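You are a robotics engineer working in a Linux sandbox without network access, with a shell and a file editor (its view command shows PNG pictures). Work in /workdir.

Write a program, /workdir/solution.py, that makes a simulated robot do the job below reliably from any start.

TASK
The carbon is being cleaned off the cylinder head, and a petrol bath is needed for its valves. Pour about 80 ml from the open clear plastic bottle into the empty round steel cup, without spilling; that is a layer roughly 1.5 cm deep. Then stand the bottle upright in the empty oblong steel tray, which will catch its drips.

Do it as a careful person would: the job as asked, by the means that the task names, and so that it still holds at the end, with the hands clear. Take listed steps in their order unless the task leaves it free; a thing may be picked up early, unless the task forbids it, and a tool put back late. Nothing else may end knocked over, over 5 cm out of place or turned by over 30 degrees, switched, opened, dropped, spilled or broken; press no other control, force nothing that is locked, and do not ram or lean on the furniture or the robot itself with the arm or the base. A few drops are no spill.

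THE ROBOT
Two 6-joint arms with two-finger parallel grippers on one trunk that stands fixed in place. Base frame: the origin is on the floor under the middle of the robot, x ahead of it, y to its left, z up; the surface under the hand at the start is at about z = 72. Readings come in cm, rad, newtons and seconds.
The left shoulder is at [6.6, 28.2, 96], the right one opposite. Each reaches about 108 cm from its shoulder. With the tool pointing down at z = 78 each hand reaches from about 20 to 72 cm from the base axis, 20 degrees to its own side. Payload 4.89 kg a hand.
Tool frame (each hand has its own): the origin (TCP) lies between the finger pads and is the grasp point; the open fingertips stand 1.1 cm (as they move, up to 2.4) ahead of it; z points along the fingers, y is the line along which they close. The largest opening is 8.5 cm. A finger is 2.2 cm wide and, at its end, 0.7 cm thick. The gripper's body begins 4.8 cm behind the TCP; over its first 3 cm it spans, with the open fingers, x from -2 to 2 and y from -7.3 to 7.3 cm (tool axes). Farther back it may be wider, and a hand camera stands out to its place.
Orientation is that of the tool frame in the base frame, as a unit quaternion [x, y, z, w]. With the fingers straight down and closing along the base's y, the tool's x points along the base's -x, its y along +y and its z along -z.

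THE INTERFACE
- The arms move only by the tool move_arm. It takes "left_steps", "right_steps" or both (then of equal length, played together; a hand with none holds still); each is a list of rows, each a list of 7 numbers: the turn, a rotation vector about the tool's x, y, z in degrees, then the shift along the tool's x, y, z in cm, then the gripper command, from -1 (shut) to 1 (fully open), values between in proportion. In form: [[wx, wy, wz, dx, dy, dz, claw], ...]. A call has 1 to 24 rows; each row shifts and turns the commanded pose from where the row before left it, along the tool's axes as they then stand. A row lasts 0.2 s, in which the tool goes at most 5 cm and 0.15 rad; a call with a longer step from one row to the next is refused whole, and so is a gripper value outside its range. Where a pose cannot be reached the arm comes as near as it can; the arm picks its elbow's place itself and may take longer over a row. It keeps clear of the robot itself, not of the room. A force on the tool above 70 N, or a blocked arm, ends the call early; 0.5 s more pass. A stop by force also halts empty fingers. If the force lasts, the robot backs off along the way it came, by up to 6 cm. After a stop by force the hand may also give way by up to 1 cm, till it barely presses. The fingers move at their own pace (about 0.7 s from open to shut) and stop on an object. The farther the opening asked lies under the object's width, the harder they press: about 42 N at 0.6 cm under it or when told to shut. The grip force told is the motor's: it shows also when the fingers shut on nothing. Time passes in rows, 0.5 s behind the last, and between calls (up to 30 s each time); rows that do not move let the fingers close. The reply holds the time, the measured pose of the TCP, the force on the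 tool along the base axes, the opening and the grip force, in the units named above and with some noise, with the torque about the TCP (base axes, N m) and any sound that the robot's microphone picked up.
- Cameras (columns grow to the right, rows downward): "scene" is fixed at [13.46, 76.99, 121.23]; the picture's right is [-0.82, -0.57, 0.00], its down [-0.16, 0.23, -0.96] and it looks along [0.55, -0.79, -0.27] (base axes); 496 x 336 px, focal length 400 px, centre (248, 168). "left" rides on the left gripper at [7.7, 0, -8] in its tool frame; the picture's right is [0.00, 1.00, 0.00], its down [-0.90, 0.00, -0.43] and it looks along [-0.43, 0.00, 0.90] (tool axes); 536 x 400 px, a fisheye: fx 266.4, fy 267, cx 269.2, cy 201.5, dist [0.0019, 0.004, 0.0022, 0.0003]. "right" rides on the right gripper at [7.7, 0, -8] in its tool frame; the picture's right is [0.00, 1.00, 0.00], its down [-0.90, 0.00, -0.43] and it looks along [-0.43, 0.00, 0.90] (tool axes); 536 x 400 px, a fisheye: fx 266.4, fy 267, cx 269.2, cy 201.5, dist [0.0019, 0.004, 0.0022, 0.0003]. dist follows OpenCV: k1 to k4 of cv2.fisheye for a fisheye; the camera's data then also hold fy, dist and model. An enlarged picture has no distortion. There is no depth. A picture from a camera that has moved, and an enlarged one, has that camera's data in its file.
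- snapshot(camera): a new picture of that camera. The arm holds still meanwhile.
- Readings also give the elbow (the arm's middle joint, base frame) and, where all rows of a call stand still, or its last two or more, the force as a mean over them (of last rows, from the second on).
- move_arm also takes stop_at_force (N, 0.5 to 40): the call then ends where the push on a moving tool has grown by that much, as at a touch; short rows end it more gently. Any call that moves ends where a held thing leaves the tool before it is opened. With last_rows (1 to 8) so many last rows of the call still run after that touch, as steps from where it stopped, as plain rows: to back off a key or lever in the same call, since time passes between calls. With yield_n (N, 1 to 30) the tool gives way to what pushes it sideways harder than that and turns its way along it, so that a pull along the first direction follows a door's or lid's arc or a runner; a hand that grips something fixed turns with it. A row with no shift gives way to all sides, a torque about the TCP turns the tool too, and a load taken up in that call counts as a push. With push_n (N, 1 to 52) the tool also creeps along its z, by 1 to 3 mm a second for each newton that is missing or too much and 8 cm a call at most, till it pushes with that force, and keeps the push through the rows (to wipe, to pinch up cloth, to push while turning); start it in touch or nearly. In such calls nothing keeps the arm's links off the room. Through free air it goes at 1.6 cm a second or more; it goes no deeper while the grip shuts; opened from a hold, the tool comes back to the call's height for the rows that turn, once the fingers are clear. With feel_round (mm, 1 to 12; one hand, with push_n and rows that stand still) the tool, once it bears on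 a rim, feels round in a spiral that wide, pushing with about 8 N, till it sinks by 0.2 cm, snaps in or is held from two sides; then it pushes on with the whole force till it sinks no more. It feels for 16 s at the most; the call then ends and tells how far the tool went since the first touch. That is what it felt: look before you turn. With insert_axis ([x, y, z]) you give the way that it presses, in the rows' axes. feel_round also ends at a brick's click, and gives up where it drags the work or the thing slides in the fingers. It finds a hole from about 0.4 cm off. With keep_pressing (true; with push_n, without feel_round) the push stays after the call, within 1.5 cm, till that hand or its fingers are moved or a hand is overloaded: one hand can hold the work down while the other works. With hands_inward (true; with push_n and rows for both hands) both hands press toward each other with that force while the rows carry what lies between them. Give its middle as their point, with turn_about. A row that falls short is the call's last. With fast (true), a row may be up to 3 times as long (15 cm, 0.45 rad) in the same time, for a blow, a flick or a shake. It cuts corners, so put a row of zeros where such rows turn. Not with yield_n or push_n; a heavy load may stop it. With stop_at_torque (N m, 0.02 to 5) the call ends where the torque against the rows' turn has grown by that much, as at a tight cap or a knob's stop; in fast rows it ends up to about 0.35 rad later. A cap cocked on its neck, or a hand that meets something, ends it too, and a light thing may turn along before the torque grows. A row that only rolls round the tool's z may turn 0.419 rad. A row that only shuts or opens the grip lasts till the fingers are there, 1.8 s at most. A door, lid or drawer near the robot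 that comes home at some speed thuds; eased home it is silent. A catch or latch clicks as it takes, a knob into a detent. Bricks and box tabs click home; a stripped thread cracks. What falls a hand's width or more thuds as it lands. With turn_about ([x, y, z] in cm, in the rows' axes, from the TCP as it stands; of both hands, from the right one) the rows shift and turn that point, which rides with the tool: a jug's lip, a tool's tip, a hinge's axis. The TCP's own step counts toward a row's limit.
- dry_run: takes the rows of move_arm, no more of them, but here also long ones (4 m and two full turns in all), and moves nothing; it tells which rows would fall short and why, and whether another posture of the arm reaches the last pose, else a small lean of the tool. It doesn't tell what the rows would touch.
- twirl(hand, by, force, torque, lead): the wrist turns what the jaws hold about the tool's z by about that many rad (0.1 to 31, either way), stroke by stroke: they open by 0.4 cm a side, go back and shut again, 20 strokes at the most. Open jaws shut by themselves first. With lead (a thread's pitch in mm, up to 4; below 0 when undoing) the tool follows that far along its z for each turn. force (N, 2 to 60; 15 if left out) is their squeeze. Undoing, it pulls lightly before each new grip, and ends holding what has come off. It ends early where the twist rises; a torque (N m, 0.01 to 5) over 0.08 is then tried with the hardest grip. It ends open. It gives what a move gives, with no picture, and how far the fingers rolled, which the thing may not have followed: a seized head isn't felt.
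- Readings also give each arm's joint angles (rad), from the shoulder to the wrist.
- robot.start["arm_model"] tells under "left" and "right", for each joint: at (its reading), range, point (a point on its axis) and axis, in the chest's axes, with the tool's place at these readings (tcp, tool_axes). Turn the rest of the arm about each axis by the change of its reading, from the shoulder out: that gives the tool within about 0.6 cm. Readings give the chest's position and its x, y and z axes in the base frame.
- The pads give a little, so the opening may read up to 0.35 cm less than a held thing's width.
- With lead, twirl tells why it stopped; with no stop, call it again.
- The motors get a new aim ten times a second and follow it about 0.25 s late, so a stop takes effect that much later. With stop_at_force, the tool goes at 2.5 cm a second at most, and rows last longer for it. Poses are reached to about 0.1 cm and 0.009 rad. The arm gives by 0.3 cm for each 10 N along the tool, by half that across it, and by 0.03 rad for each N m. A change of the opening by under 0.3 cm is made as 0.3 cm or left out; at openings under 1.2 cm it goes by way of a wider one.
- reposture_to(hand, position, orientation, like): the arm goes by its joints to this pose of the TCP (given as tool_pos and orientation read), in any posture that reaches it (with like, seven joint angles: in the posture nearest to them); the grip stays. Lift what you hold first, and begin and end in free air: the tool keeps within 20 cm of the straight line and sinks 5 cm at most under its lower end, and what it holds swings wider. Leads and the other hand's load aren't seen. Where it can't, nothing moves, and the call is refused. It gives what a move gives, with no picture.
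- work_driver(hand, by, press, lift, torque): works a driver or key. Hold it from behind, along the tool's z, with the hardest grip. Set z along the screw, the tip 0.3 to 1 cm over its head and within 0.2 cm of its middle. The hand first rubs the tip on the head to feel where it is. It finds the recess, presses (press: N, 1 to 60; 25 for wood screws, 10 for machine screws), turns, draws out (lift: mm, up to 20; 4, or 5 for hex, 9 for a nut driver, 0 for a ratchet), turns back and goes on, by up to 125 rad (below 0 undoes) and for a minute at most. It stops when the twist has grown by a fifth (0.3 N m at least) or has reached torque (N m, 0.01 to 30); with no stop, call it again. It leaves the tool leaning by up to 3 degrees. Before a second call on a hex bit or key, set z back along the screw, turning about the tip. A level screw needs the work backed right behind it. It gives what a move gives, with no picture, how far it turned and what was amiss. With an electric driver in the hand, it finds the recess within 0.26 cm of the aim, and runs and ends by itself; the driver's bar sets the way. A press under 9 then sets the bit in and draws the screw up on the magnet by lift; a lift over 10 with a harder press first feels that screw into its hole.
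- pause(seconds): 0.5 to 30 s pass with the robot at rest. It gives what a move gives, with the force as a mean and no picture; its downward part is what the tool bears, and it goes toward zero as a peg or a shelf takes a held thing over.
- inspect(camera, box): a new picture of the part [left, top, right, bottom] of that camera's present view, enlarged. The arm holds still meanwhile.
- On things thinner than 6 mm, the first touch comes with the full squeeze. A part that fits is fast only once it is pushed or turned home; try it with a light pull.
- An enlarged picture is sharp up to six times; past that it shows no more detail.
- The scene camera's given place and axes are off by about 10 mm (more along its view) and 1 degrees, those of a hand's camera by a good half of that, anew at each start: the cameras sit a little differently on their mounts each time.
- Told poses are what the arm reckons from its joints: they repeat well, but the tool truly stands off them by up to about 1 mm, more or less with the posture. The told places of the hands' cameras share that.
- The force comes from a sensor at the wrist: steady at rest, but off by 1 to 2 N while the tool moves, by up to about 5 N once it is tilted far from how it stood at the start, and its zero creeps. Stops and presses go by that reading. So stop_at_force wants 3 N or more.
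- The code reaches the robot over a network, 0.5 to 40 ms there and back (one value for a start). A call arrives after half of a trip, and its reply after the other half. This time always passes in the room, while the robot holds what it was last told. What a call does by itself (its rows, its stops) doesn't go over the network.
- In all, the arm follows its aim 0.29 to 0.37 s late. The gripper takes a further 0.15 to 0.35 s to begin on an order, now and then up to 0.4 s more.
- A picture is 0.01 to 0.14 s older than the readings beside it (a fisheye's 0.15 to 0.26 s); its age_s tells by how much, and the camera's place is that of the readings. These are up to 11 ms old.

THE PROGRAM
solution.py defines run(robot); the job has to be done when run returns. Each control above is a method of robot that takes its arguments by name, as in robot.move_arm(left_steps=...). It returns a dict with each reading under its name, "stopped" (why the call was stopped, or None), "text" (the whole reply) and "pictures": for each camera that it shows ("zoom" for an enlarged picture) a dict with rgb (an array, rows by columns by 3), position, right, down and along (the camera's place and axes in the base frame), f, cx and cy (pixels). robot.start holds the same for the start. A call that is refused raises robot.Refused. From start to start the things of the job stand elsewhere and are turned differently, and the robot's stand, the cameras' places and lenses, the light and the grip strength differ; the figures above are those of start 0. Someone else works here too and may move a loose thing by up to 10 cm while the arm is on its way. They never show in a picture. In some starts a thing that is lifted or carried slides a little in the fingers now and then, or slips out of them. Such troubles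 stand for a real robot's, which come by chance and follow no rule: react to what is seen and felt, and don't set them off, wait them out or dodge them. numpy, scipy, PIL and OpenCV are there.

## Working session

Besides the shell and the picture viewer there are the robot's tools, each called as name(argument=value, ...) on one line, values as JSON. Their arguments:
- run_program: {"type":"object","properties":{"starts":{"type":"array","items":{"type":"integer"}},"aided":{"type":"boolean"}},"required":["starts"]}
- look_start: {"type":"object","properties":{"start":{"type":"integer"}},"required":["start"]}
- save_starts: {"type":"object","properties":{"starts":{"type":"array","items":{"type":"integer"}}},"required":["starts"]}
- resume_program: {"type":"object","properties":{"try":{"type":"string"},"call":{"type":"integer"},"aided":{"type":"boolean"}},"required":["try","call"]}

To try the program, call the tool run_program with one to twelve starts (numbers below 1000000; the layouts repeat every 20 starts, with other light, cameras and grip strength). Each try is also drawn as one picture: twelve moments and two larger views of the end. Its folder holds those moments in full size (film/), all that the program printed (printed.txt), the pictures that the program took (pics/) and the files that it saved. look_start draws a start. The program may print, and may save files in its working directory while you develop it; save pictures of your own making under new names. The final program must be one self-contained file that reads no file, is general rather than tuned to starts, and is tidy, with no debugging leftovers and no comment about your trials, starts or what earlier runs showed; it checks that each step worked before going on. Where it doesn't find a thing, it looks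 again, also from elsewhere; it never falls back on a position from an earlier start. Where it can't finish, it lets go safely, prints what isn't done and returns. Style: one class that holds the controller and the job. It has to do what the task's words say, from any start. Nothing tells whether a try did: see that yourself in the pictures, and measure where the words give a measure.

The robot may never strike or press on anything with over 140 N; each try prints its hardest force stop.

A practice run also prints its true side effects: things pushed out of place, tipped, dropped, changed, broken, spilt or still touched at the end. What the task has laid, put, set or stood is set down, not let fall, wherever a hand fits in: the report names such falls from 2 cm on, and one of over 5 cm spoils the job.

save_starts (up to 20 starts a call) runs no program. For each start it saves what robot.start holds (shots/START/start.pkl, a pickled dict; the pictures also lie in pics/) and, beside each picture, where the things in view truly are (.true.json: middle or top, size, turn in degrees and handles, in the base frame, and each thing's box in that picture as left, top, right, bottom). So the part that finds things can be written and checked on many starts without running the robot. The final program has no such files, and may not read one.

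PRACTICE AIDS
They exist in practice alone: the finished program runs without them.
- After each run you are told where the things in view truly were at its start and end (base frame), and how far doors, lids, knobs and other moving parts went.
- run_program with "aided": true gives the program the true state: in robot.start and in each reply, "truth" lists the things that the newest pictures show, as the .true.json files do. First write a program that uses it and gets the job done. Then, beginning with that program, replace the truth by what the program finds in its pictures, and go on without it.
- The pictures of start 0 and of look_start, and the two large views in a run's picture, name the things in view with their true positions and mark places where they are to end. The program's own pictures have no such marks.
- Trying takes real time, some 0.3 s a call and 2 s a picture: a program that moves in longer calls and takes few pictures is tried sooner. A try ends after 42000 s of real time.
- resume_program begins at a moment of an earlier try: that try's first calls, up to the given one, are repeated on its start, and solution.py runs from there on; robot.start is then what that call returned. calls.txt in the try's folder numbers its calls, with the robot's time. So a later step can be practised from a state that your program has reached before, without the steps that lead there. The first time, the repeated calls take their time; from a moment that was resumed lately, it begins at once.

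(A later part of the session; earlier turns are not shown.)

View /tmp/mleft.png

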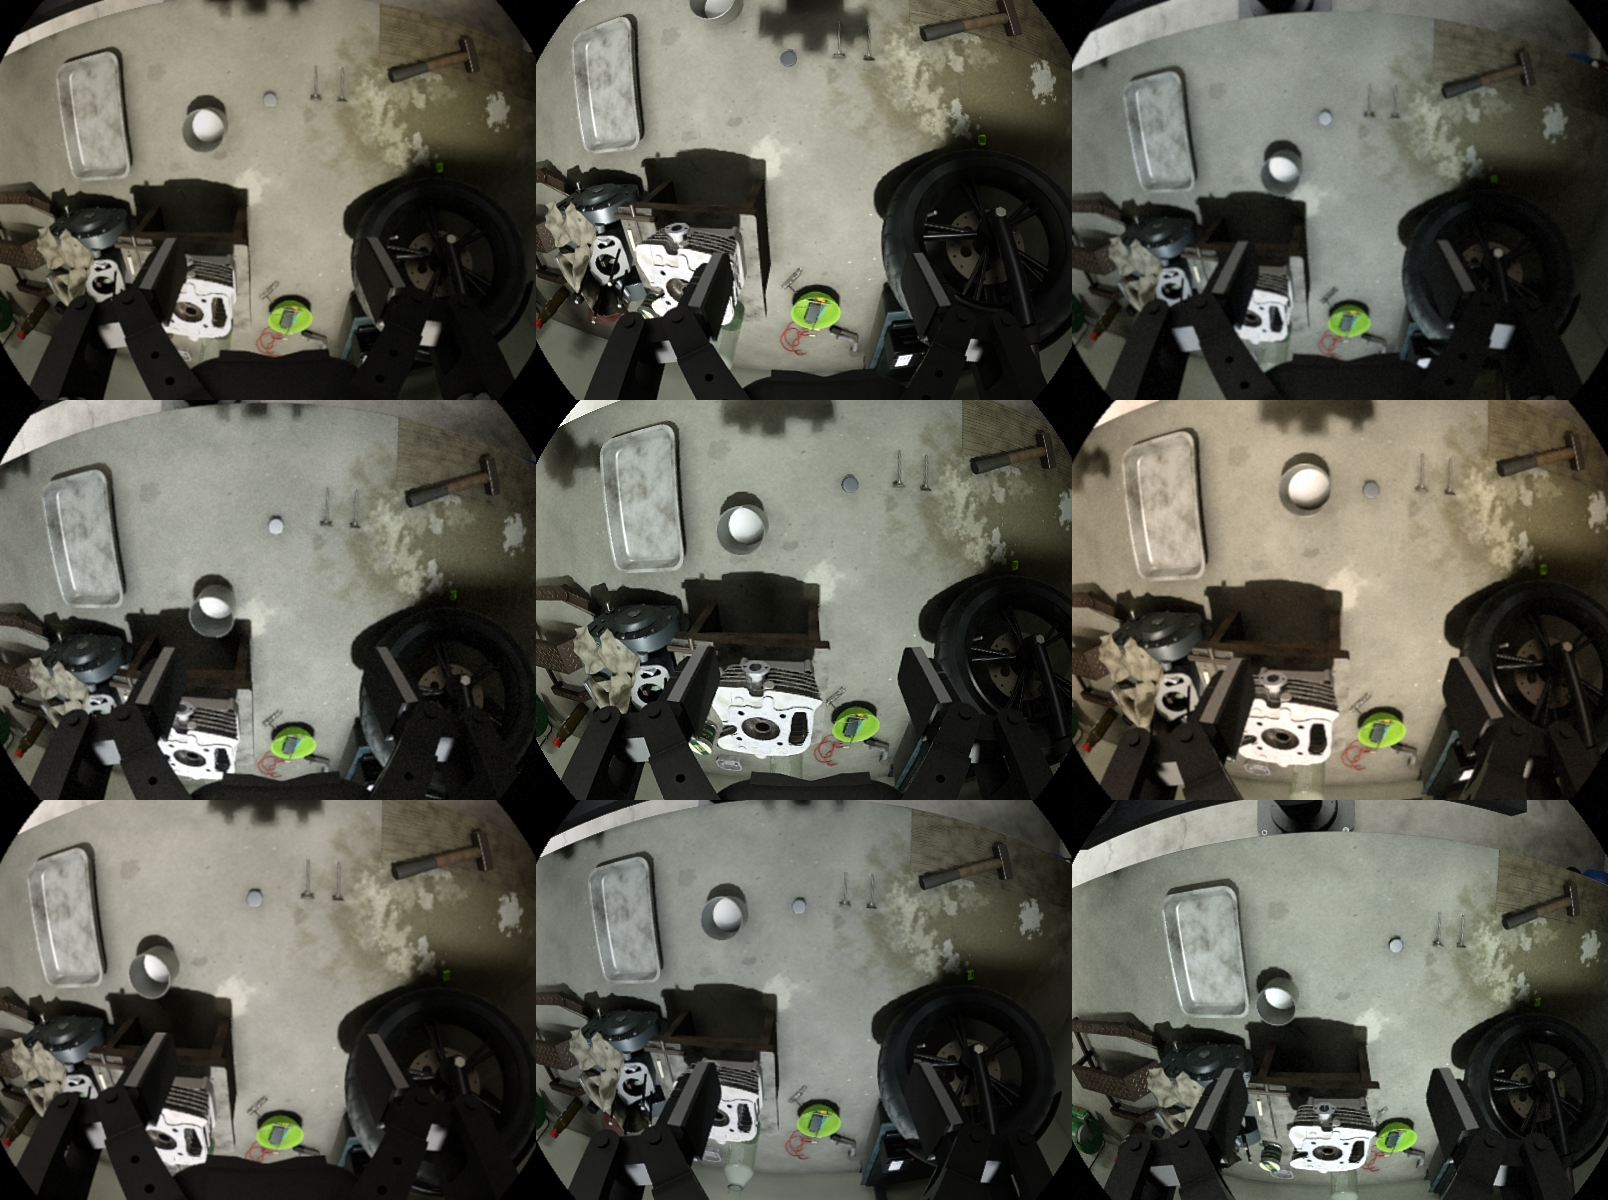

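```bash
mkdir -p /workdir/dev; cd /workdir; cat > dev/base.py <<'E'
import numpy as np, cv2, pickle
from scipy.spatial.transform import Rotation as Rot
def unit(v): v=np.asarray(v,float); return v/np.linalg.norm(v)
def tool_axes(yaw,pitch,roll=0):
    """tool z heading yaw (deg), pitch below horizontal (deg); tool x on the upper side"""
    y,p=np.radians([yaw,pitch])
    z=np.array([np.cos(y)*np.cos(p),np.sin(y)*np.cos(p),-np.sin(p)])
    x=np.array([np.cos(y)*np.sin(p),np.sin(y)*np.sin(p),np.cos(p)])
    return np.column_stack([x,np.cross(z,x),z])@Rot.from_euler('z',roll,degrees=True).as_matrix()
class B:
    def __init__(s,robot):
        s.r=robot; s.last=robot.start; s.claw={'left':1.,'right':1.}; s.log=[]
    def pose(s,h):
        return np.array(s.last[h+'_tool_pos'],float),Rot.from_quat(s.last[h+'_orientation']).as_matrix()
    def rows(s,h,way,cm=4.,rad=.13):
        p,R=s.pose(h); rows=[]
        for q,Q in way:
            q=np.asarray(q,float)
            w=Rot.from_matrix(R.T@Q).as_rotvec()
            n=max(1,int(np.ceil(max(np.linalg.norm(q-p)/cm,np.linalg.norm(w)/rad))))
            d=(q-p)/n; dR=Rot.from_rotvec(w/n).as_matrix()
            for i in range(n):
                rows.append([*map(float,np.degrees(w/n)),*map(float,R.T@d),s.claw[h]]); R=R@dR
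            p=q
        return rows
    def play(s,h,rows,**k):
        for i in range(0,len(rows),24):
            s.last=s.r.move_arm(**{h+'_steps':rows[i:i+24]},**k)
            if s.last['stopped']: print('STOP',s.last['stopped']); break
        return s.last
    def go(s,h,p,R,cm=4.,rad=.13,**k):
        return s.play(h,s.rows(h,[(p,R)],cm,rad),**k)
    def grip(s,h,c):
        s.claw[h]=c; s.last=s.r.move_arm(**{h+'_steps':[[0,0,0,0,0,0,c]]}); return s.last
    def snap(s,c,name=None,box=None):
        r=s.r.snapshot(camera=c) if box is None else s.r.inspect(camera=c,box=box)
        pic=r['pictures'][c if box is None else 'zoom']
        if name: pickle.dump({'pic':pic,'last':{k:v for k,v in s.last.items() if k not in('pictures',)},'truth':r.get('truth')},open(name+'.pkl','wb'))
        return pic
E
cat > dev/e1.py <<'E'
def run(robot):
    import os,time
    print(os.getcwd(), os.listdir('.'))
    b=B(robot)
    T={t['name']:t for t in robot.start['truth']} if isinstance(robot.start['truth'],list) else None
    print(type(robot.start['truth']), str(robot.start['truth'])[:300])
    bot=np.array([96.6,21.1,101.])
    p,R=b.pose('left')
    r=b.go('left',[56,28,122],tool_axes(0,90,180)); print(r['text']); print(r.keys(), r['pictures'].keys() if 'pictures' in r else None)
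    r=b.go('left',[56,28,122],tool_axes(0,90,90))
    r=b.go('left',[56,28,122],tool_axes(0,90,10)); print(r['text'])
    r=b.go('left',[62,28,122],tool_axes(0,30,0)); print(r['text'])
    b.snap('left','a')
    r=b.go('left',[62,28,122],tool_axes(30,10,0)); print(r['text'])
    b.snap('left','b')
    r=b.go('left',[76,30,112],tool_axes(-22,10,0)); print(r['text'])
    b.snap('left','c')
    b.snap('left','d',[170,100,370,300])
    r=b.go('left',[88,21,124],tool_axes(0,40,0)); print(r['text'])
    b.snap('left','e')
    b.snap('scene','f')
E
cat dev/base.py dev/e1.py > solution.py
```

```text
(no output)
```

run_program(starts=[0], aided=true)

```text
start 0: the program ran to its end; ended at 14 s after 13 calls; force stops 0; side effects: none; picture: runs/002_start0/film.png
truly, at the start (base frame, cm): petrol bottle middle [96.6, 21.1, 101.0], turned -90.0 degrees; steel rinsing cup middle [65.2, 29.7, 75.8], turned -21.0 degrees; wash tray top [51.0, -11.0, 72.3], turned -88.0 degrees; cylinder head middle [85.0, 18.3, 96.0], turned -90.0 degrees; T-handle scraper middle [83.2, 4.9, 91.4], turned 177.0 degrees; steel wash tray middle [51.0, -11.0, 74.1], turned -90.0 degrees; bottle cap middle [50.0, 33.0, 72.8], turned -90.0 degrees; cream-handled pick middle [83.5, 2.3, 91.3], turned -6.0 degrees; narrow oily rag middle [81.7, -15.4, 90.1], its own corners [[74.1, -16.5, 88.7], [81.2, -23.1, 89.6], [88.7, -14.7, 92.1], [81.3, -8.1, 91.6]], 76% lying open; small rag middle [79.8, -25.3, 89.8], its own corners [[73.7, -22.3, 89.1], [75.9, -29.7, 87.7], [85.9, -28.4, 90.9], [84.0, -20.5, 90.1]], 79% lying open
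truly, at the end (base frame, cm): petrol bottle middle [96.6, 21.1, 101.0], turned -90.0 degrees; steel rinsing cup middle [65.2, 29.7, 75.8], turned -21.0 degrees; wash tray top [51.0, -11.0, 72.3], turned -88.0 degrees; cylinder head middle [85.0, 18.3, 96.0], turned -90.0 degrees; paste tin lid middle [97.1, 2.8, 96.9], turned -90.0 degrees; T-handle scraper middle [83.2, 4.9, 91.4], turned 177.0 degrees; cream-handled pick middle [83.5, 2.3, 91.3], turned -6.0 degrees; low wooden stool middle [88.2, 14.3, 81.5], turned -90.0 degrees; grinding paste tin middle [97.1, 2.8, 93.9], turned -90.0 degrees; steel wash tray middle [51.0, -11.0, 74.1], turned -90.0 degrees; narrow oily rag middle [81.7, -15.4, 90.1], its own corners [[74.1, -16.5, 88.7], [81.2, -23.1, 89.6], [88.7, -14.7, 92.1], [81.3, -8.1, 91.6]], 76% lying open; small rag middle [79.8, -25.3, 89.8], its own corners [[73.7, -22.3, 89.1], [75.9, -29.7, 87.7], [85.9, -28.4, 90.9], [84.0, -20.5, 90.1]], 79% lying open
nt: [-0.1, -0.06, -0.1]
left_grip_width: 8.52
left_gripper_force: 0.0
left_joint angles: [-0.007, -0.199, 0.0, 1.866, 2.377, 1.546, 3.06]
left_elbow: [-2.42, 41.21, 137.7]
left hand out of reach, approached as far as the arm can: row 1 (row 1: joint 6 at its end (1 is at the shoulder); short by 0.3 cm and 0.122 rad)
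right_tool_pos: [46.63, -8.72, 114.97]
right_orientation: [0.0, 1.0, 0.0, 0.001]
right_contact_force: [-0.5, 0.2, 0.1]
right_moment: [-0.02, -0.08, 0.0]
right_grip_width: 8.52
right_gripper_force: 0.0
right_joint angles: [0.428, 0.037, 0.0, 1.517, 1.555, 1.571, 0.428]
right_elbow: [7.1, -40.71, 138.51]
left joints allow a turn about the tool's z of: [6.109, 0.0]
chest position: [-0.01, 0.0, 96.0]
chest axes: [[1.0, 0.0, 0.0], [0.0, 1.0, 0.0], [0.0, 0.0, 1.0]]
clock: 12.5
left_tool_pos: [75.93, 29.84, 112.0]
left_orientation: [0.753, -0.143, 0.63, 0.125]
left_contact_force: [-0.8, 1.1, 0.4]
left_moment: [-0.03, 0.04, -0.13]
left_grip_width: 8.52
left_gripper_force: 0.2
left_joint angles: [-0.216, 0.412, 0.0, 1.972, 3.744, 0.981, 3.03]
left_elbow: [22.81, 44.99, 135.0]
right_tool_pos: [46.63, -8.73, 114.98]
right_orientation: [0.0, 1.0, 0.0, 0.001]
right_contact_force: [-0.4, -0.4, -0.7]
right_moment: [0.07, -0.06, 0.01]
right_grip_width: 8.52
right_gripper_force: 0.1
right_joint angles: [0.429, 0.037, 0.0, 1.517, 1.555, 1.571, 0.428]
right_elbow: [7.1, -40.71, 138.51]
left joints allow a turn about the tool's z of: [5.934, 0.0]
chest position: [-0.01, 0.0, 96.0]
chest axes: [[1.0, 0.0, 0.0], [0.0, 1.0, 0.0], [0.0, 0.0, 1.0]]
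clock: 13.9
left_tool_pos: [83.15, 24.74, 119.23]
left_orientation: [0.854, -0.074, 0.513, 0.046]
left_contact_force: [-0.2, 1.8, 0.2]
left_moment: [-0.13, 0.03, -0.26]
left_grip_width: 8.52
left_gripper_force: 0.0
left_joint angles: [0.002, 0.356, 0.0, 1.581, 3.012, 1.417, 3.061]
left_elbow: [20.8, 41.3, 135.8]
left hand out of reach, approached as far as the arm can: row 4 (row 4: joint 6 at its end (1 is at the shoulder); short by 3.9 cm and 0.14 rad)
right_tool_pos: [46.62, -8.74, 114.97]
right_orientation: [0.0, 1.0, 0.0, 0.0]
right_contact_force: [-0.1, -0.1, -0.3]
right_moment: [0.01, -0.03, 0.01]
right_grip_width: 8.52
right_gripper_force: 0.1
right_joint angles: [0.428, 0.037, 0.0, 1.517, 1.555, 1.571, 0.428]
right_elbow: [7.1, -40.71, 138.51]
left joints allow a turn about the tool's z of: [6.109, 0.0]
chest position: [-0.01, 0.01, 96.0]
chest axes: [[1.0, -0.0001, 0.0], [0.0001, 1.0, -0.0001], [0.0, 0.0001, 1.0]]
```

```bash
cd /workdir; ls runs/002_start0 runs/002_start0/pics; head -c 1200 runs/002_start0/printed.txt; cat runs/002_start0/calls.txt | cut -c1-200; cat > dev/mont.py <<'E'
import sys,pickle,numpy as np,cv2
from PIL import Image
def load(f):
    if f.endswith('.pkl'):
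        d=pickle.load(open(f,'rb')); return d['pic']['rgb'] if 'pic' in d else d['rgb']
    return np.array(Image.open(f).convert('RGB'))
def mont(ims,cols,out,w=None):
    if w: ims=[cv2.resize(i,(w,int(i.shape[0]*w/i.shape[1])),interpolation=cv2.INTER_AREA if i.shape[1]>w else cv2.INTER_CUBIC) for i in ims]
    W=max(i.shape[1] for i in ims);H=max(i.shape[0] for i in ims)
    M=np.zeros((H*((len(ims)+cols-1)//cols),W*cols,3),np.uint8)
    for k,i in enumerate(ims): M[k//cols*H:k//cols*H+i.shape[0],k%cols*W:k%cols*W+i.shape[1]]=i
    Image.fromarray(M).save(out)
if __name__=='__main__':
    mont([load(f) for f in sys.argv[3:]],int(sys.argv[1]),'/tmp/m.png',int(sys.argv[2]))
E
python3 dev/mont.py 3 0 runs/002_start0/[a-f].pkl
```

```text
runs/002_start0:
a.pkl
b.pkl
c.pkl
calls.txt
d.pkl
e.pkl
f.pkl
film
film.png
pics
printed.txt
solution.py

runs/002_start0/pics:
000_left.json
000_left.png
000_right.json
000_right.png
000_scene.json
000_scene.png
006_left.json
006_left.png
008_left.json
008_left.png
010_left.json
010_left.png
011_zoom.json
011_zoom.png
014_left.json
014_left.png
015_scene.json
015_scene.png
/workdir/runs/002_start0 ['.link', 'solution.py', 'printed.txt', 'pics']
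<class 'list'> [{'name': 'petrol bottle', 'centre': [96.6, 21.1, 101.0], 'size': [6.3, 6.3, 20.0], 'yaw': -90.0, 'tilt': 0, 'foot_top_z': [91.0, 111.0]}, {'name': 'steel rinsing cup', 'centre': [65.2, 29.7, 75.8], 'size': [9.2, 9.0, 7.5], 'yaw': -21.0, 'tilt': 0, 'foot_top_z': [72.0, 79.5]}, {'name': 'wash tray', 
clock: 1.7
left_tool_pos: [55.99, 27.99, 121.96]
left_orientation: [0.0, 1.0, 0.0, 0.0]
left_contact_force: [0.4, -0.1, -0.4]
left_moment: [0.02, 0.04, -0.02]
left_grip_width: 8.52
left_gripper_force: 0.2
left_joint angles: [0.012, 0.04, 0.0, 1.332, 1.372, 1.571, 0.012]
left_elbow: [7.71, 41.3, 138.5]
right_tool_pos: [46.63, -8.73, 114.97]
right_orientation: [0.0, 1.0, 0.0, 0.0]
right_contact_force: [-0.4, 0.3, 0.1]
right_moment: [-0.05, -0.06, 0.0]
right_grip_width: 8.52
right_gripper_force: 0.0
right_joint angles: [0.428, 0.037, 0.0, 1.517, 1.555, 1.571, 0.428]
right_elbow: [7.1, -40.71, 138.51]
left joints allow a turn about the tool's z of: [2.967, -2.967]
chest position: [-0.01, 0.0, 96.0]
chest axes: [[1.0, 0.0, 0.0], [0.0, 1.0, 0.0], [0.0, 0.0, 1.0]]
dict_keys(['stopped', 'text', 'clock', 'lef1 1.7 s move_arm
2 4.9 s move_arm
3 7.8 s move_arm
4 9.8 s move_arm
5 9.8 s snapshot
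6 10.6 s move_arm
7 10.6 s snapshot
8 12.5 s move_arm
9 12.5 s snapshot
10 12.5 s inspect
11 13.9 s move_arm
12 13.9 s snapshot
13 13.9 s snapshot
```

View /tmp/m.png

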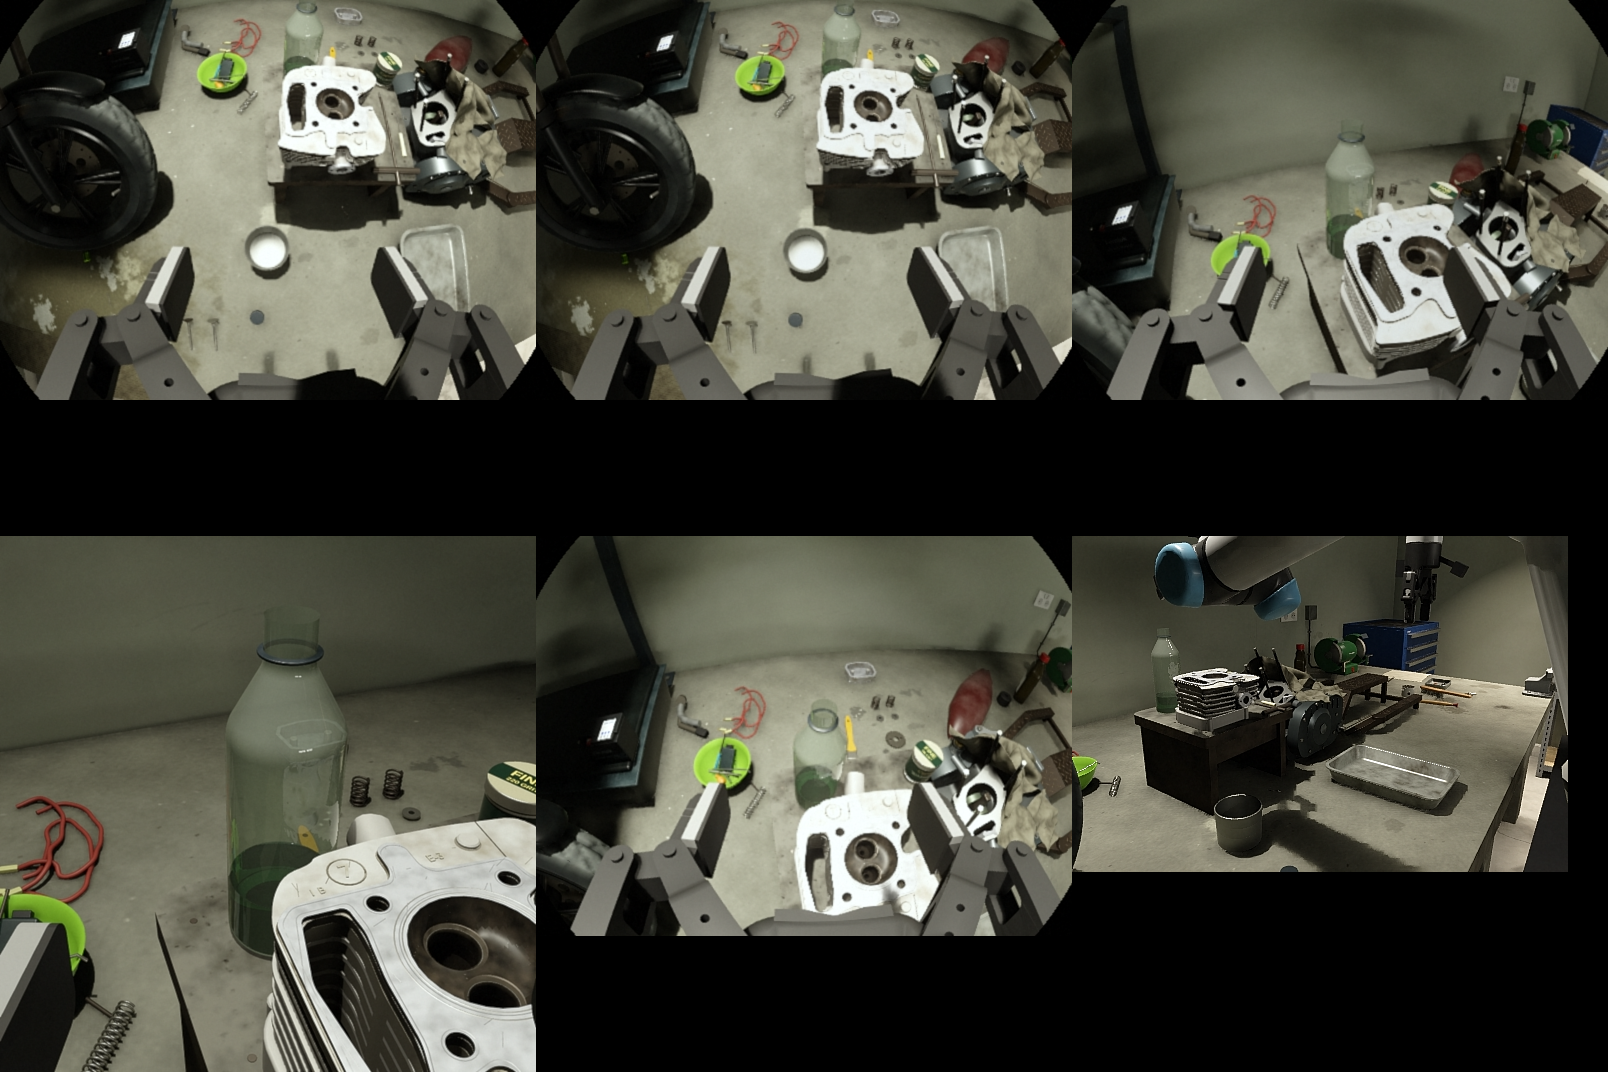

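```bash
cd /workdir; cat > dev/kin.py <<'E'
import numpy as np,pickle
from scipy.spatial.transform import Rotation as Rot
IDX=[0,1,3,4,5,6]
class Arm:
    def __init__(s,start,h):
        m=start['arm_model'][h]; c=np.array(start['chest position'])
        s.at=np.array(m['at'])[IDX]; s.rng=np.array(m['range'])[IDX]
        s.pt=np.array(m['point'])[IDX]+c; s.ax=np.array(m['axis'])[IDX]; s.ax/=np.linalg.norm(s.ax,axis=1)[:,None]
        s.tcp=np.array(m['tcp'])+c; s.R=Rot.from_matrix(np.array(m['tool_axes']).T).as_matrix()
    def fk(s,q):
        R=np.eye(3);t=np.zeros(3);P=[];A=[]
        for p,a,d in zip(s.pt,s.ax,q-s.at):
            P.append(R@p+t);A.append(R@a)
            K=np.array([[0,-a[2],a[1]],[a[2],0,-a[0]],[-a[1],a[0],0]])
            Q=np.eye(3)+np.sin(d)*K+(1-np.cos(d))*K@K
            t=t+R@(p-Q@p);R=R@Q
        return R@s.tcp+t,R@s.R,np.array(P),np.array(A)
    def ik(s,p,R,q):
        q=np.array(q,float)
        for i in range(60):
            p0,R0,P,A=s.fk(q)
            e=np.r_[p-p0,30*Rot.from_matrix(R@R0.T).as_rotvec()]
            if np.linalg.norm(e)<1e-3: return q
            J=np.vstack([np.cross(A,p0-P).T,30*A.T])
            d=np.linalg.solve(J.T@J+.5*np.eye(6),J.T@e)
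            q=q+d*min(1,.4/np.abs(d).max())
        return None
    def margin(s,q): return np.minimum(q-s.rng[:,0],s.rng[:,1]-q)
E
cat > /tmp/t.py <<'E'
import sys; sys.path.insert(0,'/workdir/dev')
from kin import *; from base import *
np.set_printoptions(precision=2,suppress=True,linewidth=170)
st=pickle.load(open('shots/0/start.pkl','rb'))
for t in pickle.load(open('runs/002_start0/e.pkl','rb'))['truth']: print(t) if 'stool' in t['name'] or 'tin' in t['name'] else 0
L=Arm(st,'left')
print(L.fk(np.array([-0.216, 0.412, 1.972, 3.744, 0.981, 3.03]))[0])
seed=np.array([0,.3,1.5,0,-1.57,0])
def show(n,p,R,q=seed):
    q=L.ik(np.array(p,float),R,q)
    if q is None: print(n,'none');return
    _,_,P,A=L.fk(q); print(n,q,'m',L.margin(q).min().round(2),'elb',P[2],'w1',P[3],'w2',P[4]); return q
for a in [10,20,30]:
    for yaw in [0,-20,-40]: show(f'grasp {a} {yaw}',[96.6,21.1,103.5],tool_axes(yaw,a))
for cup in [(32,13),(45,17),(50,1),(66,30),(67,15),(62,1)]:
  for yaw in [0,-45,-90]:
    for a in [60,115]:
        d=np.array([np.cos(np.radians(yaw)),np.sin(np.radians(yaw))])
        show(f'pitch {cup} {yaw} {a}',[*(np.array(cup)-8*d),85],tool_axes(yaw,a))
for yaw in [-20,-45,-70]: show(f'tray {yaw}',[48,-16,85],tool_axes(yaw,20))
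E
python3 /tmp/t.py
```

```text
{'name': 'paste tin lid', 'centre': [97.1, 2.8, 96.9], 'size': [5.5, 5.3, 0.9], 'yaw': -90.0, 'tilt': 0, 'foot_top_z': [96.4, 97.3]}
{'name': 'low wooden stool', 'centre': [88.2, 14.3, 81.5], 'size': [28.2, 28.0, 19.0], 'yaw': -90.0, 'tilt': 0, 'foot_top_z': [72.0, 91.0]}
{'name': 'grinding paste tin', 'centre': [97.1, 2.8, 93.9], 'size': [5.0, 5.0, 5.8], 'yaw': -90.0, 'tilt': 0, 'foot_top_z': [91.0, 96.8]}
[ 75.94  29.85 112.04]
grasp 10 0 [ 0.11  0.85  0.9  -0.   -1.68  0.02] m 0.86 elb [ 37.51  37.79 124.21] w1 [ 75.9   33.52 117.55] w2 [ 74.49  20.9  117.54]
grasp 10 -20 [-0.01  0.83  0.92 -0.   -1.22 -0.07] m 0.89 elb [ 37.38  41.6  124.65] w1 [ 75.93  41.96 117.53] w2 [ 76.04  29.27 117.53]
grasp 10 -40 [-0.11  0.96  0.7  -0.17 -0.78 -0.18] m 0.66 elb [ 40.57  45.07 120.52] w1 [ 79.41  49.31 117.4 ] w2 [ 80.79  36.69 117.39]
grasp 20 0 [ 0.11  0.93  0.65 -0.34 -1.67  0.04] m 0.62 elb [ 39.69  37.61 121.53] w1 [ 78.65  33.34 121.17] w2 [ 77.27  20.72 121.16]
grasp 20 -20 [-0.    0.91  0.68 -0.35 -1.24 -0.13] m 0.65 elb [ 39.6   41.43 122.01] w1 [ 78.79  41.58 121.11] w2 [ 78.84  28.89 121.1 ]
grasp 20 -40 [-0.1   1.11  0.31 -0.63 -0.83 -0.34] m 0.28 elb [ 43.94  45.02 114.91] w1 [ 82.52  48.8  120.65] w2 [ 83.76  36.17 120.65]
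grasp 30 0 [ 0.11  1.16  0.12 -0.82 -1.66  0.05] m 0.09 elb [ 44.63  37.17 113.03] w1 [ 81.98  33.18 124.25] w2 [ 80.63  20.56 124.25]
grasp 30 -20 [ 0.    1.11  0.21 -0.79 -1.27 -0.18] m 0.18 elb [ 44.14  41.12 114.73] w1 [ 82.19  40.93 124.13] w2 [ 82.12  28.24 124.12]
grasp 30 -40 none
pitch (32, 13) 0 60 [ 0.9   0.21  2.17 -0.42 -1.97  0.83] m 0.69 elb [ 10.82  34.79 137.61] w1 [ 27.69  13.51 109.34] w2 [ 17.74   5.63 109.34]
pitch (32, 13) 0 115 [ 0.46  0.53  1.89 -1.11 -1.38  0.42] m 0.04 elb [ 25.04  31.75 132.59] w1 [ 48.15  20.25 103.09] w2 [ 42.49   8.89 103.09]
pitch (32, 13) -45 60 [ 0.11 -0.11  2.49 -0.35 -1.25 -0.61] m 0.38 elb [  1.14  41.83 138.23] w1 [ 28.24  38.82 110.08] w2 [ 26.84  26.2  110.07]
pitch (32, 13) -45 115 [ 0.51  0.55  1.87 -1.14 -1.69 -0.25] m 0.01 elb [ 25.04  30.65 132.26] w1 [ 47.71  18.1  102.85] w2 [ 41.55   7.   102.85]
pitch (32, 13) -90 60 [-0.18  0.27  2.26 -0.72 -1.06 -1.78] m 0.43 elb [ 17.27  43.34 136.96] w1 [ 39.52  47.36 104.94] w2 [ 41.78  34.87 104.94]
pitch (32, 13) -90 115 [ 0.54  0.52  1.86 -1.   -1.94 -0.99] m 0.15 elb [ 23.65  30.59 132.94] w1 [ 46.87  16.64 104.6 ] w2 [ 40.33   5.76 104.61]
pitch (45, 17) 0 60 [ 0.48  0.21  2.12 -0.34 -1.8   0.43] m 0.74 elb [ 13.53  37.27 137.56] w1 [ 38.67  24.12 110.52] w2 [ 32.78  12.87 110.52]
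pitch (45, 17) 0 115 [ 0.26  0.67  1.64 -1.25 -1.46  0.24] m -0.1 elb [ 31.38  34.43 129.24] w1 [ 59.34  26.87 102.83] w2 [ 56.03  14.62 102.84]
pitch (45, 17) -45 60 [-0.11  0.15  2.25 -0.4  -1.17 -0.82] m 0.62 elb [ 12.2   41.97 138.05] w1 [ 38.76  44.84 109.37] w2 [ 40.12  32.22 109.37]
pitch (45, 17) -45 115 [ 0.3   0.68  1.62 -1.24 -1.77 -0.45] m -0.08 elb [ 31.17  33.48 129.16] w1 [ 59.16  24.81 103.13] w2 [ 55.4   12.69 103.13]
pitch (45, 17) -90 60 [-0.22  0.49  1.9  -0.88 -1.06 -1.83] m 0.28 elb [ 25.83  45.78 133.4 ] w1 [ 51.87  51.67 104.7 ] w2 [ 54.66  39.29 104.7 ]
pitch (45, 17) -90 115 [ 0.32  0.63  1.62 -1.03 -1.98 -1.22] m 0.12 elb [ 29.63  33.32 130.25] w1 [ 58.41  23.65 105.47] w2 [ 54.37  11.62 105.47]
pitch (50, 1) 0 60 [ 0.76  0.56  1.62 -0.57 -1.92  0.69] m 0.58 elb [ 21.85  26.06 132.07] w1 [ 45.32   3.89 109.84] w2 [ 36.6   -5.33 109.83]
pitch (50, 1) 0 115 [ 0.51  0.95  1.09 -1.49 -1.36  0.47] m -0.34 elb [ 35.86  24.61 120.74] w1 [ 66.49   7.6  103.16] w2 [ 60.32  -3.5  103.17]
pitch (50, 1) -45 60 [ 0.39  0.39  1.86 -0.4  -1.38 -0.35] m 0.75 elb [ 20.62  35.21 135.33] w1 [ 48.78  23.58 110.67] w2 [ 43.93  11.85 110.67]
pitch (50, 1) -45 115 [ 0.53  0.96  1.07 -1.53 -1.68 -0.23] m -0.38 elb [ 35.68  23.6  120.23] w1 [ 65.89   5.69 102.82] w2 [ 59.41  -5.23 102.82]
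pitch (50, 1) -90 60 [ 0.16  0.64  1.57 -0.84 -1.06 -1.38] m 0.31 elb [ 30.79  37.17 130.18] w1 [ 61.9   31.99 106.91] w2 [ 59.81  19.47 106.91]
pitch (50, 1) -90 115 [ 0.56  0.94  1.06 -1.38 -1.94 -0.97] m -0.23 elb [ 34.77  23.22 121.01] w1 [ 64.95   4.4  104.54] w2 [ 58.23  -6.37 104.54]
pitch (66, 30) 0 60 [-0.04  0.41  1.81 -0.39 -1.55 -0.03] m 0.76 elb [ 23.1   41.9  134.91] w1 [ 54.11  42.98 110.96] w2 [ 54.55  30.3  110.96]
pitch (66, 30) 0 115 [-0.02  0.99  1.02 -1.57 -1.58 -0.02] m -0.42 elb [ 41.52  42.1  119.33] w1 [ 77.01  42.89 102.71] w2 [ 77.29  30.2  102.72]
pitch (66, 30) -45 60 [-0.34  0.55  1.67 -0.68 -1.1  -1.07] m 0.47 elb [ 27.3   48.91 132.13] w1 [ 56.63  59.44 108.36] w2 [ 60.92  47.49 108.36]
pitch (66, 30) -45 115 [ 0.    0.98  1.01 -1.47 -1.87 -0.73] m -0.32 elb [ 41.28  41.19 119.68] w1 [ 77.11  41.08 103.8 ] w2 [ 77.06  28.39 103.8 ]
pitch (66, 30) -90 60 [-0.36  0.92  1.12 -1.3  -1.08 -1.98] m -0.15 elb [ 37.97  53.19 121.67] w1 [ 70.74  65.42 103.99] w2 [ 75.17  53.53 103.99]
pitch (66, 30) -90 115 [ 0.01  0.92  1.03 -1.19 -2.01 -1.56] m -0.04 elb [ 39.87  40.83 121.64] w1 [ 76.17  40.32 106.87] w2 [ 75.99  27.63 106.87]
pitch (67, 15) 0 60 [ 0.31  0.57  1.57 -0.5  -1.72  0.27] m 0.65 elb [ 27.56  34.44 131.84] w1 [ 59.08  24.45 110.79] w2 [ 55.24  12.35 110.78]
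pitch (67, 15) 0 115 [ 0.21  1.15  0.69 -1.73 -1.48  0.19] m -0.57 elb [ 43.81  33.32 113.34] w1 [ 80.75  25.54 102.79] w2 [ 78.13  13.12 102.79]
pitch (67, 15) -45 60 [-0.01  0.58  1.58 -0.6  -1.2  -0.73] m 0.55 elb [ 29.33  41.6  131.52] w1 [ 61.89  42.02 109.7 ] w2 [ 62.05  29.33 109.7 ]
pitch (67, 15) -45 115 [ 0.23  1.15  0.67 -1.69 -1.79 -0.51] m -0.54 elb [ 43.65  32.37 113.19] w1 [ 80.54  23.63 103.25] w2 [ 77.61  11.28 103.25]
pitch (67, 15) -90 60 [-0.11  0.93  1.06 -1.21 -1.05 -1.69] m -0.06 elb [ 39.98  44.96 121.35] w1 [ 75.56  48.79 105.35] w2 [ 76.91  36.17 105.35]
pitch (67, 15) -90 115 [ 0.25  1.11  0.69 -1.45 -1.99 -1.3 ] m -0.3 elb [ 42.76  31.99 114.83] w1 [ 79.74  22.64 105.8 ] w2 [ 76.62  10.33 105.8 ]
pitch (62, 1) 0 60 [ 0.6   0.7   1.36 -0.64 -1.86  0.54] m 0.51 elb [ 28.02  25.97 128.63] w1 [ 56.53   6.33 110.26] w2 [ 49.33  -4.12 110.26]
pitch (62, 1) 0 115 [ 0.42  1.26  0.47 -1.82 -1.4   0.39] m -0.67 elb [ 42.55  24.72 109.08] w1 [ 77.84   8.78 103.03] w2 [ 72.61  -2.79 103.03]
pitch (62, 1) -45 60 [ 0.3   0.59  1.55 -0.54 -1.33 -0.43] m 0.61 elb [ 28.29  34.45 131.39] w1 [ 60.01  24.74 110.51] w2 [ 56.3   12.61 110.5 ]
pitch (62, 1) -45 115 [ 0.45  1.28  0.43 -1.85 -1.71 -0.31] m -0.7 elb [ 42.35  23.73 108.29] w1 [ 77.33   6.89 102.91] w2 [ 71.82  -4.55 102.91]
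pitch (62, 1) -90 60 [ 0.13  0.88  1.13 -1.06 -1.05 -1.42] m 0.09 elb [ 38.28  37.04 123.19] w1 [ 73.54  32.38 106.72] w2 [ 71.87  19.8  106.72]
pitch (62, 1) -90 115 [ 0.47  1.25  0.44 -1.66 -1.96 -1.06] m -0.51 elb [ 41.69  23.22 109.42] w1 [ 76.45   5.69 104.88] w2 [ 70.73  -5.64 104.89]
tray -20 [ 0.93  0.7   1.6   0.32 -2.11  0.22] m 0.85 elb [ 21.74  19.63 128.53] w1 [ 39.19  -3.86 102.45] w2 [ 29.   -11.43 102.44]
tray -45 [ 0.74  0.6   1.79  0.46 -1.53 -0.02] m 1.08 elb [ 23.14  25.34 131.14] w1 [ 43.01   7.13 102.68] w2 [ 34.43  -2.23 102.67]
tray -70 [ 0.55  0.63  1.73  0.36 -0.95 -0.27] m 1.13 elb [ 27.01  28.33 130.32] w1 [ 50.44  14.   102.35] w2 [ 43.81   3.17 102.34]
```

```bash
cd /workdir; cat > /tmp/t.py <<'E'
import sys; sys.path.insert(0,'/workdir/dev')
from kin import *; from base import *
np.set_printoptions(precision=2,suppress=True,linewidth=170)
st=pickle.load(open('shots/0/start.pkl','rb'))
L=Arm(st,'left')
seed=np.array([0,.5,1.8,0.5,-1.57,0])
def show(n,p,R,q=seed):
    q=L.ik(np.array(p,float),R,q)
    if q is None: print(n,'none');return
    _,_,P,A=L.fk(q); print(n,q,'m',L.margin(q).min().round(2),'wc',(np.array(p)-24.2*R[:,2]).round(0)); return q
for cup in [(32,13),(45,17),(50,1),(66,30),(62,1)]:
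  for yaw in [-20,-50,-80]:
    for side in [1,-1]:
        h=np.array([np.cos(np.radians(yaw)),np.sin(np.radians(yaw)),0])
        Q=Rot.from_rotvec(h*side*np.pi/2).as_matrix()
        d=Q@[0,0,1]
        show(f'{cup} {yaw} {side}',np.array([*cup,85])-8*d,Q@tool_axes(yaw,15))
# wheel: triangulate few points by hand later
E
python3 /tmp/t.py
cat > dev/cam.py <<'E'
import numpy as np,cv2
def project(pic,P):
    P=np.asarray(P,float); d=P-pic['position']
    x,y,z=d@pic['right'],d@pic['down'],d@pic['along']
    if pic.get('model')=='fisheye':
        r=np.hypot(x,y)+1e-9; t=np.arctan2(r,z); k=pic['dist']; t2=t*t
        s=t*(1+t2*(k[0]+t2*(k[1]+t2*(k[2]+t2*k[3]))))/r
    else: s=1/z
    return np.stack([pic['cx']+pic['f']*x*s,pic['cy']+pic.get('fy',pic['f'])*y*s],-1)
def ray(pic,uv):
    uv=np.asarray(uv,float)
    x=(uv[...,0]-pic['cx'])/pic['f'];y=(uv[...,1]-pic['cy'])/pic.get('fy',pic['f']);z=np.ones_like(x)
    if pic.get('model')=='fisheye':
        r=np.hypot(x,y)+1e-9;t=r.copy();k=pic['dist']
        for i in range(6): t2=t*t;t=r/(1+t2*(k[0]+t2*(k[1]+t2*(k[2]+t2*k[3]))))
        x,y,z=x/r*np.sin(t),y/r*np.sin(t),np.cos(t)
    d=x[...,None]*pic['right']+y[...,None]*pic['down']+z[...,None]*pic['along']
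    return d/np.linalg.norm(d,axis=-1,keepdims=True)
E
python3 - <<'E'
import sys; sys.path.insert(0,'/workdir/dev')
from cam import *; import pickle
from PIL import Image
d=pickle.load(open('/workdir/runs/002_start0/d.pkl','rb'))['pic']; print({k:v for k,v in d.items() if k!='rgb'})
# bottle profile from the zoom: distance of silhouette rays to the axis
ax=np.array([96.6,21.1])
for name,uv in dict(topL=(265,76),topR=(319,77),ringL=(257,116),ringR=(324,118),shL=(227,195),shR=(345,200),botL=(228,400),liqL=(229,340)).items():
    r=ray(d,uv); o=d['position']; t=((ax-o[:2])@r[:2])/(r[:2]@r[:2]); p=o+t*r; print(name,p.round(2),np.linalg.norm(p[:2]-ax).round(2))
E
```

```text
(32, 13) -20 1 [ 0.6   0.47  2.79  1.68 -2.08 -1.57] m 0.08 wc [11. 23. 85.]
(32, 13) -20 -1 [ 0.79  0.45  2.69  1.57 -1.75  1.57] m 0.17 wc [ 9. 19. 85.]
(32, 13) -50 1 [-0.33  0.61  2.95  1.99 -0.63 -1.57] m -0.09 wc [18. 32. 85.]
(32, 13) -50 -1 [-0.14  0.64  2.96  2.03 -0.3   1.57] m -0.1 wc [16. 30. 85.]
(32, 13) -80 1 [-0.35  0.46  2.65  1.53 -0.09 -1.57] m 0.22 wc [30. 36. 85.]
(32, 13) -80 -1 [-0.38  1.35  2.48 -0.88 -0.47 -1.57] m 0.28 wc [26. 36. 85.]
(45, 17) -20 1 [ 0.11  0.45  2.67  1.56 -1.59 -1.57] m 0.19 wc [24. 27. 85.]
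(45, 17) -20 -1 [ 0.28  0.46  2.63  1.52 -1.24  1.57] m 0.23 wc [22. 23. 85.]
(45, 17) -50 1 [-0.31  0.46  2.59  1.49 -0.65 -1.57] m 0.27 wc [31. 36. 85.]
(45, 17) -50 -1 [-0.24  0.46  2.65  1.54 -0.19  1.57] m 0.21 wc [29. 34. 85.]
(45, 17) -80 1 [-0.33  0.55  2.28  1.26 -0.11 -1.57] m 0.58 wc [43. 40. 85.]
(45, 17) -80 -1 [-0.35  1.15  2.2  -1.36 -0.43 -1.57] m -0.21 wc [39. 40. 85.]
(50, 1) -20 1 [ 0.59  0.57  2.22  1.22 -2.08 -1.57] m 0.64 wc [29. 11. 85.]
(50, 1) -20 -1 [ 0.68  0.59  2.16  1.18 -1.64  1.57] m 0.7 wc [27.  7. 85.]
(50, 1) -50 1 [ 0.26  0.55  2.26  1.24 -1.22 -1.57] m 0.6 wc [36. 20. 85.]
(50, 1) -50 -1 [ 0.35  0.55  2.28  1.26 -0.78  1.57] m 0.58 wc [34. 18. 85.]
(50, 1) -80 1 [ 0.1   0.64  2.03  1.1  -0.54 -1.57] m 0.83 wc [48. 24. 85.]
(50, 1) -80 -1 [ 0.12  0.61  2.11  1.15 -0.04  1.57] m 0.75 wc [44. 24. 85.]
(66, 30) -20 1 [-0.29  0.57  2.22  1.22 -1.19 -1.57] m 0.64 wc [45. 40. 85.]
(66, 30) -20 -1 [-0.21  0.56  2.25  1.24 -0.75  1.57] m 0.61 wc [43. 36. 85.]
(66, 30) -50 1 [-0.44  0.66  1.98  1.07 -0.52 -1.57] m 0.88 wc [52. 49. 85.]
(66, 30) -50 -1 [-0.42  0.63  2.07  1.12 -0.02  1.57] m 0.79 wc [50. 47. 85.]
(66, 30) -80 1 none
(66, 30) -80 -1 [-0.44  1.2   1.58 -1.94 -0.53 -1.57] m -0.79 wc [60. 53. 85.]
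(62, 1) -20 1 [ 0.45  0.66  1.98  1.08 -1.93 -1.57] m 0.88 wc [41. 11. 85.]
(62, 1) -20 -1 [ 0.52  0.68  1.94  1.05 -1.48  1.57] m 0.92 wc [39.  7. 85.]
(62, 1) -50 1 [ 0.19  0.68  1.96  1.06 -1.15 -1.57] m 0.91 wc [48. 20. 85.]
(62, 1) -50 -1 [ 0.26  0.66  1.99  1.08 -0.69  1.57] m 0.87 wc [46. 18. 85.]
(62, 1) -80 1 [ 0.08  0.8   1.67  0.9  -0.52 -1.57] m 1.16 wc [60. 24. 85.]
(62, 1) -80 -1 none
{'position': array([ 69.95,  32.35, 120.97]), 'right': array([-0.3741, -0.9273,  0.008 ]), 'down': array([-0.5413,  0.2113, -0.8139]), 'along': array([ 0.753 , -0.3089, -0.581 ]), 'f': 645.6, 'cx': 265.4, 'cy': 272.1, 'age_s': 0.19}
topL [ 96.75  21.47 111.22] 0.4
topR [ 95.68  19.28 111.26] 2.04
ringL [ 96.88  21.81 109.33] 0.76
ringR [ 95.5   18.99 109.34] 2.38
shL [ 97.32  23.26 105.19] 2.28
shR [ 94.74  17.91 105.17] 3.69
botL [97.39 23.58 90.43] 2.6
liqL [97.35 23.39 95.48] 2.41
```

```bash
cd /workdir; cat > /tmp/t.py <<'E'
import sys; sys.path.insert(0,'/workdir/dev')
from kin import *; from base import *
np.set_printoptions(precision=2,suppress=True,linewidth=170)
st=pickle.load(open('shots/0/start.pkl','rb'))
L=Arm(st,'left')
seed=np.array([0,.5,1.8,0.3,-1.57,0])
def pourR(psi,phi,th,al=15):
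    d=np.array([np.cos(np.radians(psi)),np.sin(np.radians(psi)),0])
    Q=Rot.from_rotvec(np.cross([0,0,1],d)*np.radians(th)).as_matrix()
    return Q@tool_axes(psi+phi,al),Q[:,2],d
for phi in [90,70,55,40,-55]:
  print('phi',phi)
  for cup in [(26,15),(32,13),(36,7),(37,25),(45,17),(50,1),(50,35),(66,30),(67,15),(62,1)]:
    out=[]
    for psi in range(-180,180,15):
        if abs((psi+phi+180)%360-180)>100: continue
        q=seed;m=9;wx=99
        for th,h in [(0,105),(30,98),(60,90),(80,85),(100,82)]:
            R,b,d=pourR(psi,phi,th); p=np.array([*cup,h])-7.5*b
            q=L.ik(p,R,q)
            if q is None: m=-9;break
            m=min(m,L.margin(q).min(),-q[4]-.3,q[4]+2.5,q[2]-.3)
            wc=p-24.2*R[:,2]; wx=min(wx,wc[0])
        if m>.1 and wx>12: out.append(f'{psi}:{m:.1f}/{wx:.0f}')
    print('  ',cup,' '.join(out))
E
python3 /tmp/t.py
```

```text
phi 90
   (26, 15) 
   (32, 13) 
   (36, 7) -150:0.2/24 -135:0.2/19 -120:0.2/16 -105:0.1/13
   (37, 25) 
   (45, 17) -135:0.2/28 -120:0.2/25 -105:0.2/22 -90:0.2/22
   (50, 1) -165:0.2/44 -150:0.5/38 -135:0.6/33 -120:0.6/30 -105:0.3/27
   (50, 35) -105:0.1/27 -90:0.1/27 -75:0.2/27
   (66, 30) -135:0.1/49 -120:0.5/46 -105:0.6/43 -90:0.6/43 -75:0.3/43
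   (67, 15) -150:0.2/55 -135:0.5/50 -120:0.8/47 -105:0.8/44 -90:0.4/44
   (62, 1) -165:0.1/56 -150:0.4/50 -135:0.8/45 -120:0.8/42 -105:0.4/39
phi 70
   (26, 15) 
   (32, 13) -120:0.1/13
   (36, 7) -135:0.2/20 -120:0.4/17
   (37, 25) 
   (45, 17) -120:0.2/26 -105:0.4/24 -90:0.1/23
   (50, 1) -135:0.4/34 -120:0.6/31 -105:0.2/29
   (50, 35) -90:0.3/28 -75:0.3/27
   (66, 30) -105:0.3/45 -90:0.6/44 -75:0.3/43
   (67, 15) -120:0.4/48 -105:0.7/46 -90:0.3/45
   (62, 1) -135:0.3/46 -120:0.6/43 -105:0.4/41
phi 55
   (26, 15) 
   (32, 13) -105:0.2/13
   (36, 7) -120:0.2/19 -105:0.1/17
   (37, 25) 
   (45, 17) -105:0.2/26 -90:0.2/26
   (50, 1) -120:0.4/33 -105:0.2/31
   (50, 35) -75:0.3/28
   (66, 30) -90:0.3/47 -75:0.3/44
   (67, 15) -105:0.4/48 -90:0.3/48
   (62, 1) -120:0.3/45 -105:0.4/43
phi 40
   (26, 15) 
   (32, 13) -90:0.1/17 -75:0.1/13
   (36, 7) -105:0.2/21 -90:0.1/21 -75:0.1/17
   (37, 25) -45:0.2/14 -30:0.1/14
   (45, 17) -90:0.2/30 -75:0.1/26 -60:0.1/23
   (50, 1) -105:0.3/35 -90:0.2/35 -75:0.1/31
   (50, 35) -60:0.2/28 -45:0.1/27 -30:0.1/27
   (66, 30) -75:0.3/47 -60:0.2/44 -45:0.1/43
   (67, 15) -90:0.3/52 -75:0.2/48 -60:0.1/45
   (62, 1) -105:0.3/47 -90:0.2/47 -75:0.1/43
phi -55
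   (26, 15) 
   (32, 13) 15:0.2/14
   (36, 7) 0:0.3/23 15:0.2/18 30:0.3/15 45:0.2/13
   (37, 25) 45:0.2/14 60:0.2/14
   (45, 17) 15:0.3/27 30:0.2/24 45:0.3/22 60:0.3/22
   (50, 1) 15:0.2/32 30:0.3/29 45:0.4/27
   (50, 35) 30:0.1/29 45:0.3/27 60:0.2/27 75:0.3/28
   (66, 30) 45:0.2/43 60:0.3/43 75:0.4/44
   (67, 15) 30:0.2/46 45:0.3/44 60:0.5/44 75:0.1/45
   (62, 1) 15:0.2/44 30:0.3/41 45:0.5/39 60:0.2/39
```

```bash
cd /workdir; cat > dev/e2.py <<'E'
def brief(r,h='left'):
    print(r['clock'],r[h+'_tool_pos'],r[h+'_joint angles'],'F',r[h+'_contact_force'],r[h+'_moment'],'w',r[h+'_grip_width'],r[h+'_gripper_force'],r['stopped'],[l for l in r['text'].split('\n') if ':' not in l or 'reach' in l or 'sound' in l])
def run(robot):
    b=B(robot)
    T={t['name']:t for t in robot.start['truth']}
    bot=np.array(T['petrol bottle']['centre']);cup=np.array(T['steel rinsing cup']['centre'])
    r=b.go('right',[45,-35,120],tool_axes(0,90,180)); brief(r,'right')
    R=tool_axes(-10,15)
    b.last=r=robot.reposture_to(hand='left',position=[70,26,116],orientation=list(Rot.from_matrix(R).as_quat()),like=[0,.3,0,1.5,0,-1.57,0]); brief(r)
    b.snap('left','a')
    g=np.array([bot[0],bot[1],103.5])
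    brief(b.go('left',g-R[:,2]*12+[0,0,2],R)); b.snap('left','b')
    brief(b.go('left',g-R[:,2]*7,R));
    brief(b.go('left',g,R,cm=1.5)); b.snap('left','c')
    brief(b.grip('left',2*5.9/8.5-1))
    b.last=robot.pause(seconds=1); brief(b.last)
    b.snap('left','d')
    brief(b.go('left',g+[0,0,13],R,cm=2))
    b.last=robot.pause(seconds=1); brief(b.last)
    brief(b.go('left',[60,28,116.5],R,cm=3))
    b.snap('left','e')
    brief(b.go('left',[55,25,100],R,cm=3))
    b.last=r=robot.reposture_to(hand='right',position=[50,-5,100],orientation=list(Rot.from_matrix(tool_axes(80,0)).as_quat()),like=[0,.3,0,1.5,0,-1.57,0]); brief(r,'right')
    b.snap('right','f'); b.snap('left','g'); b.snap('scene','h')
    print(robot.snapshot(camera='right')['truth'])
E
cat dev/base.py dev/e2.py > solution.py
```

```text
(no output)
```

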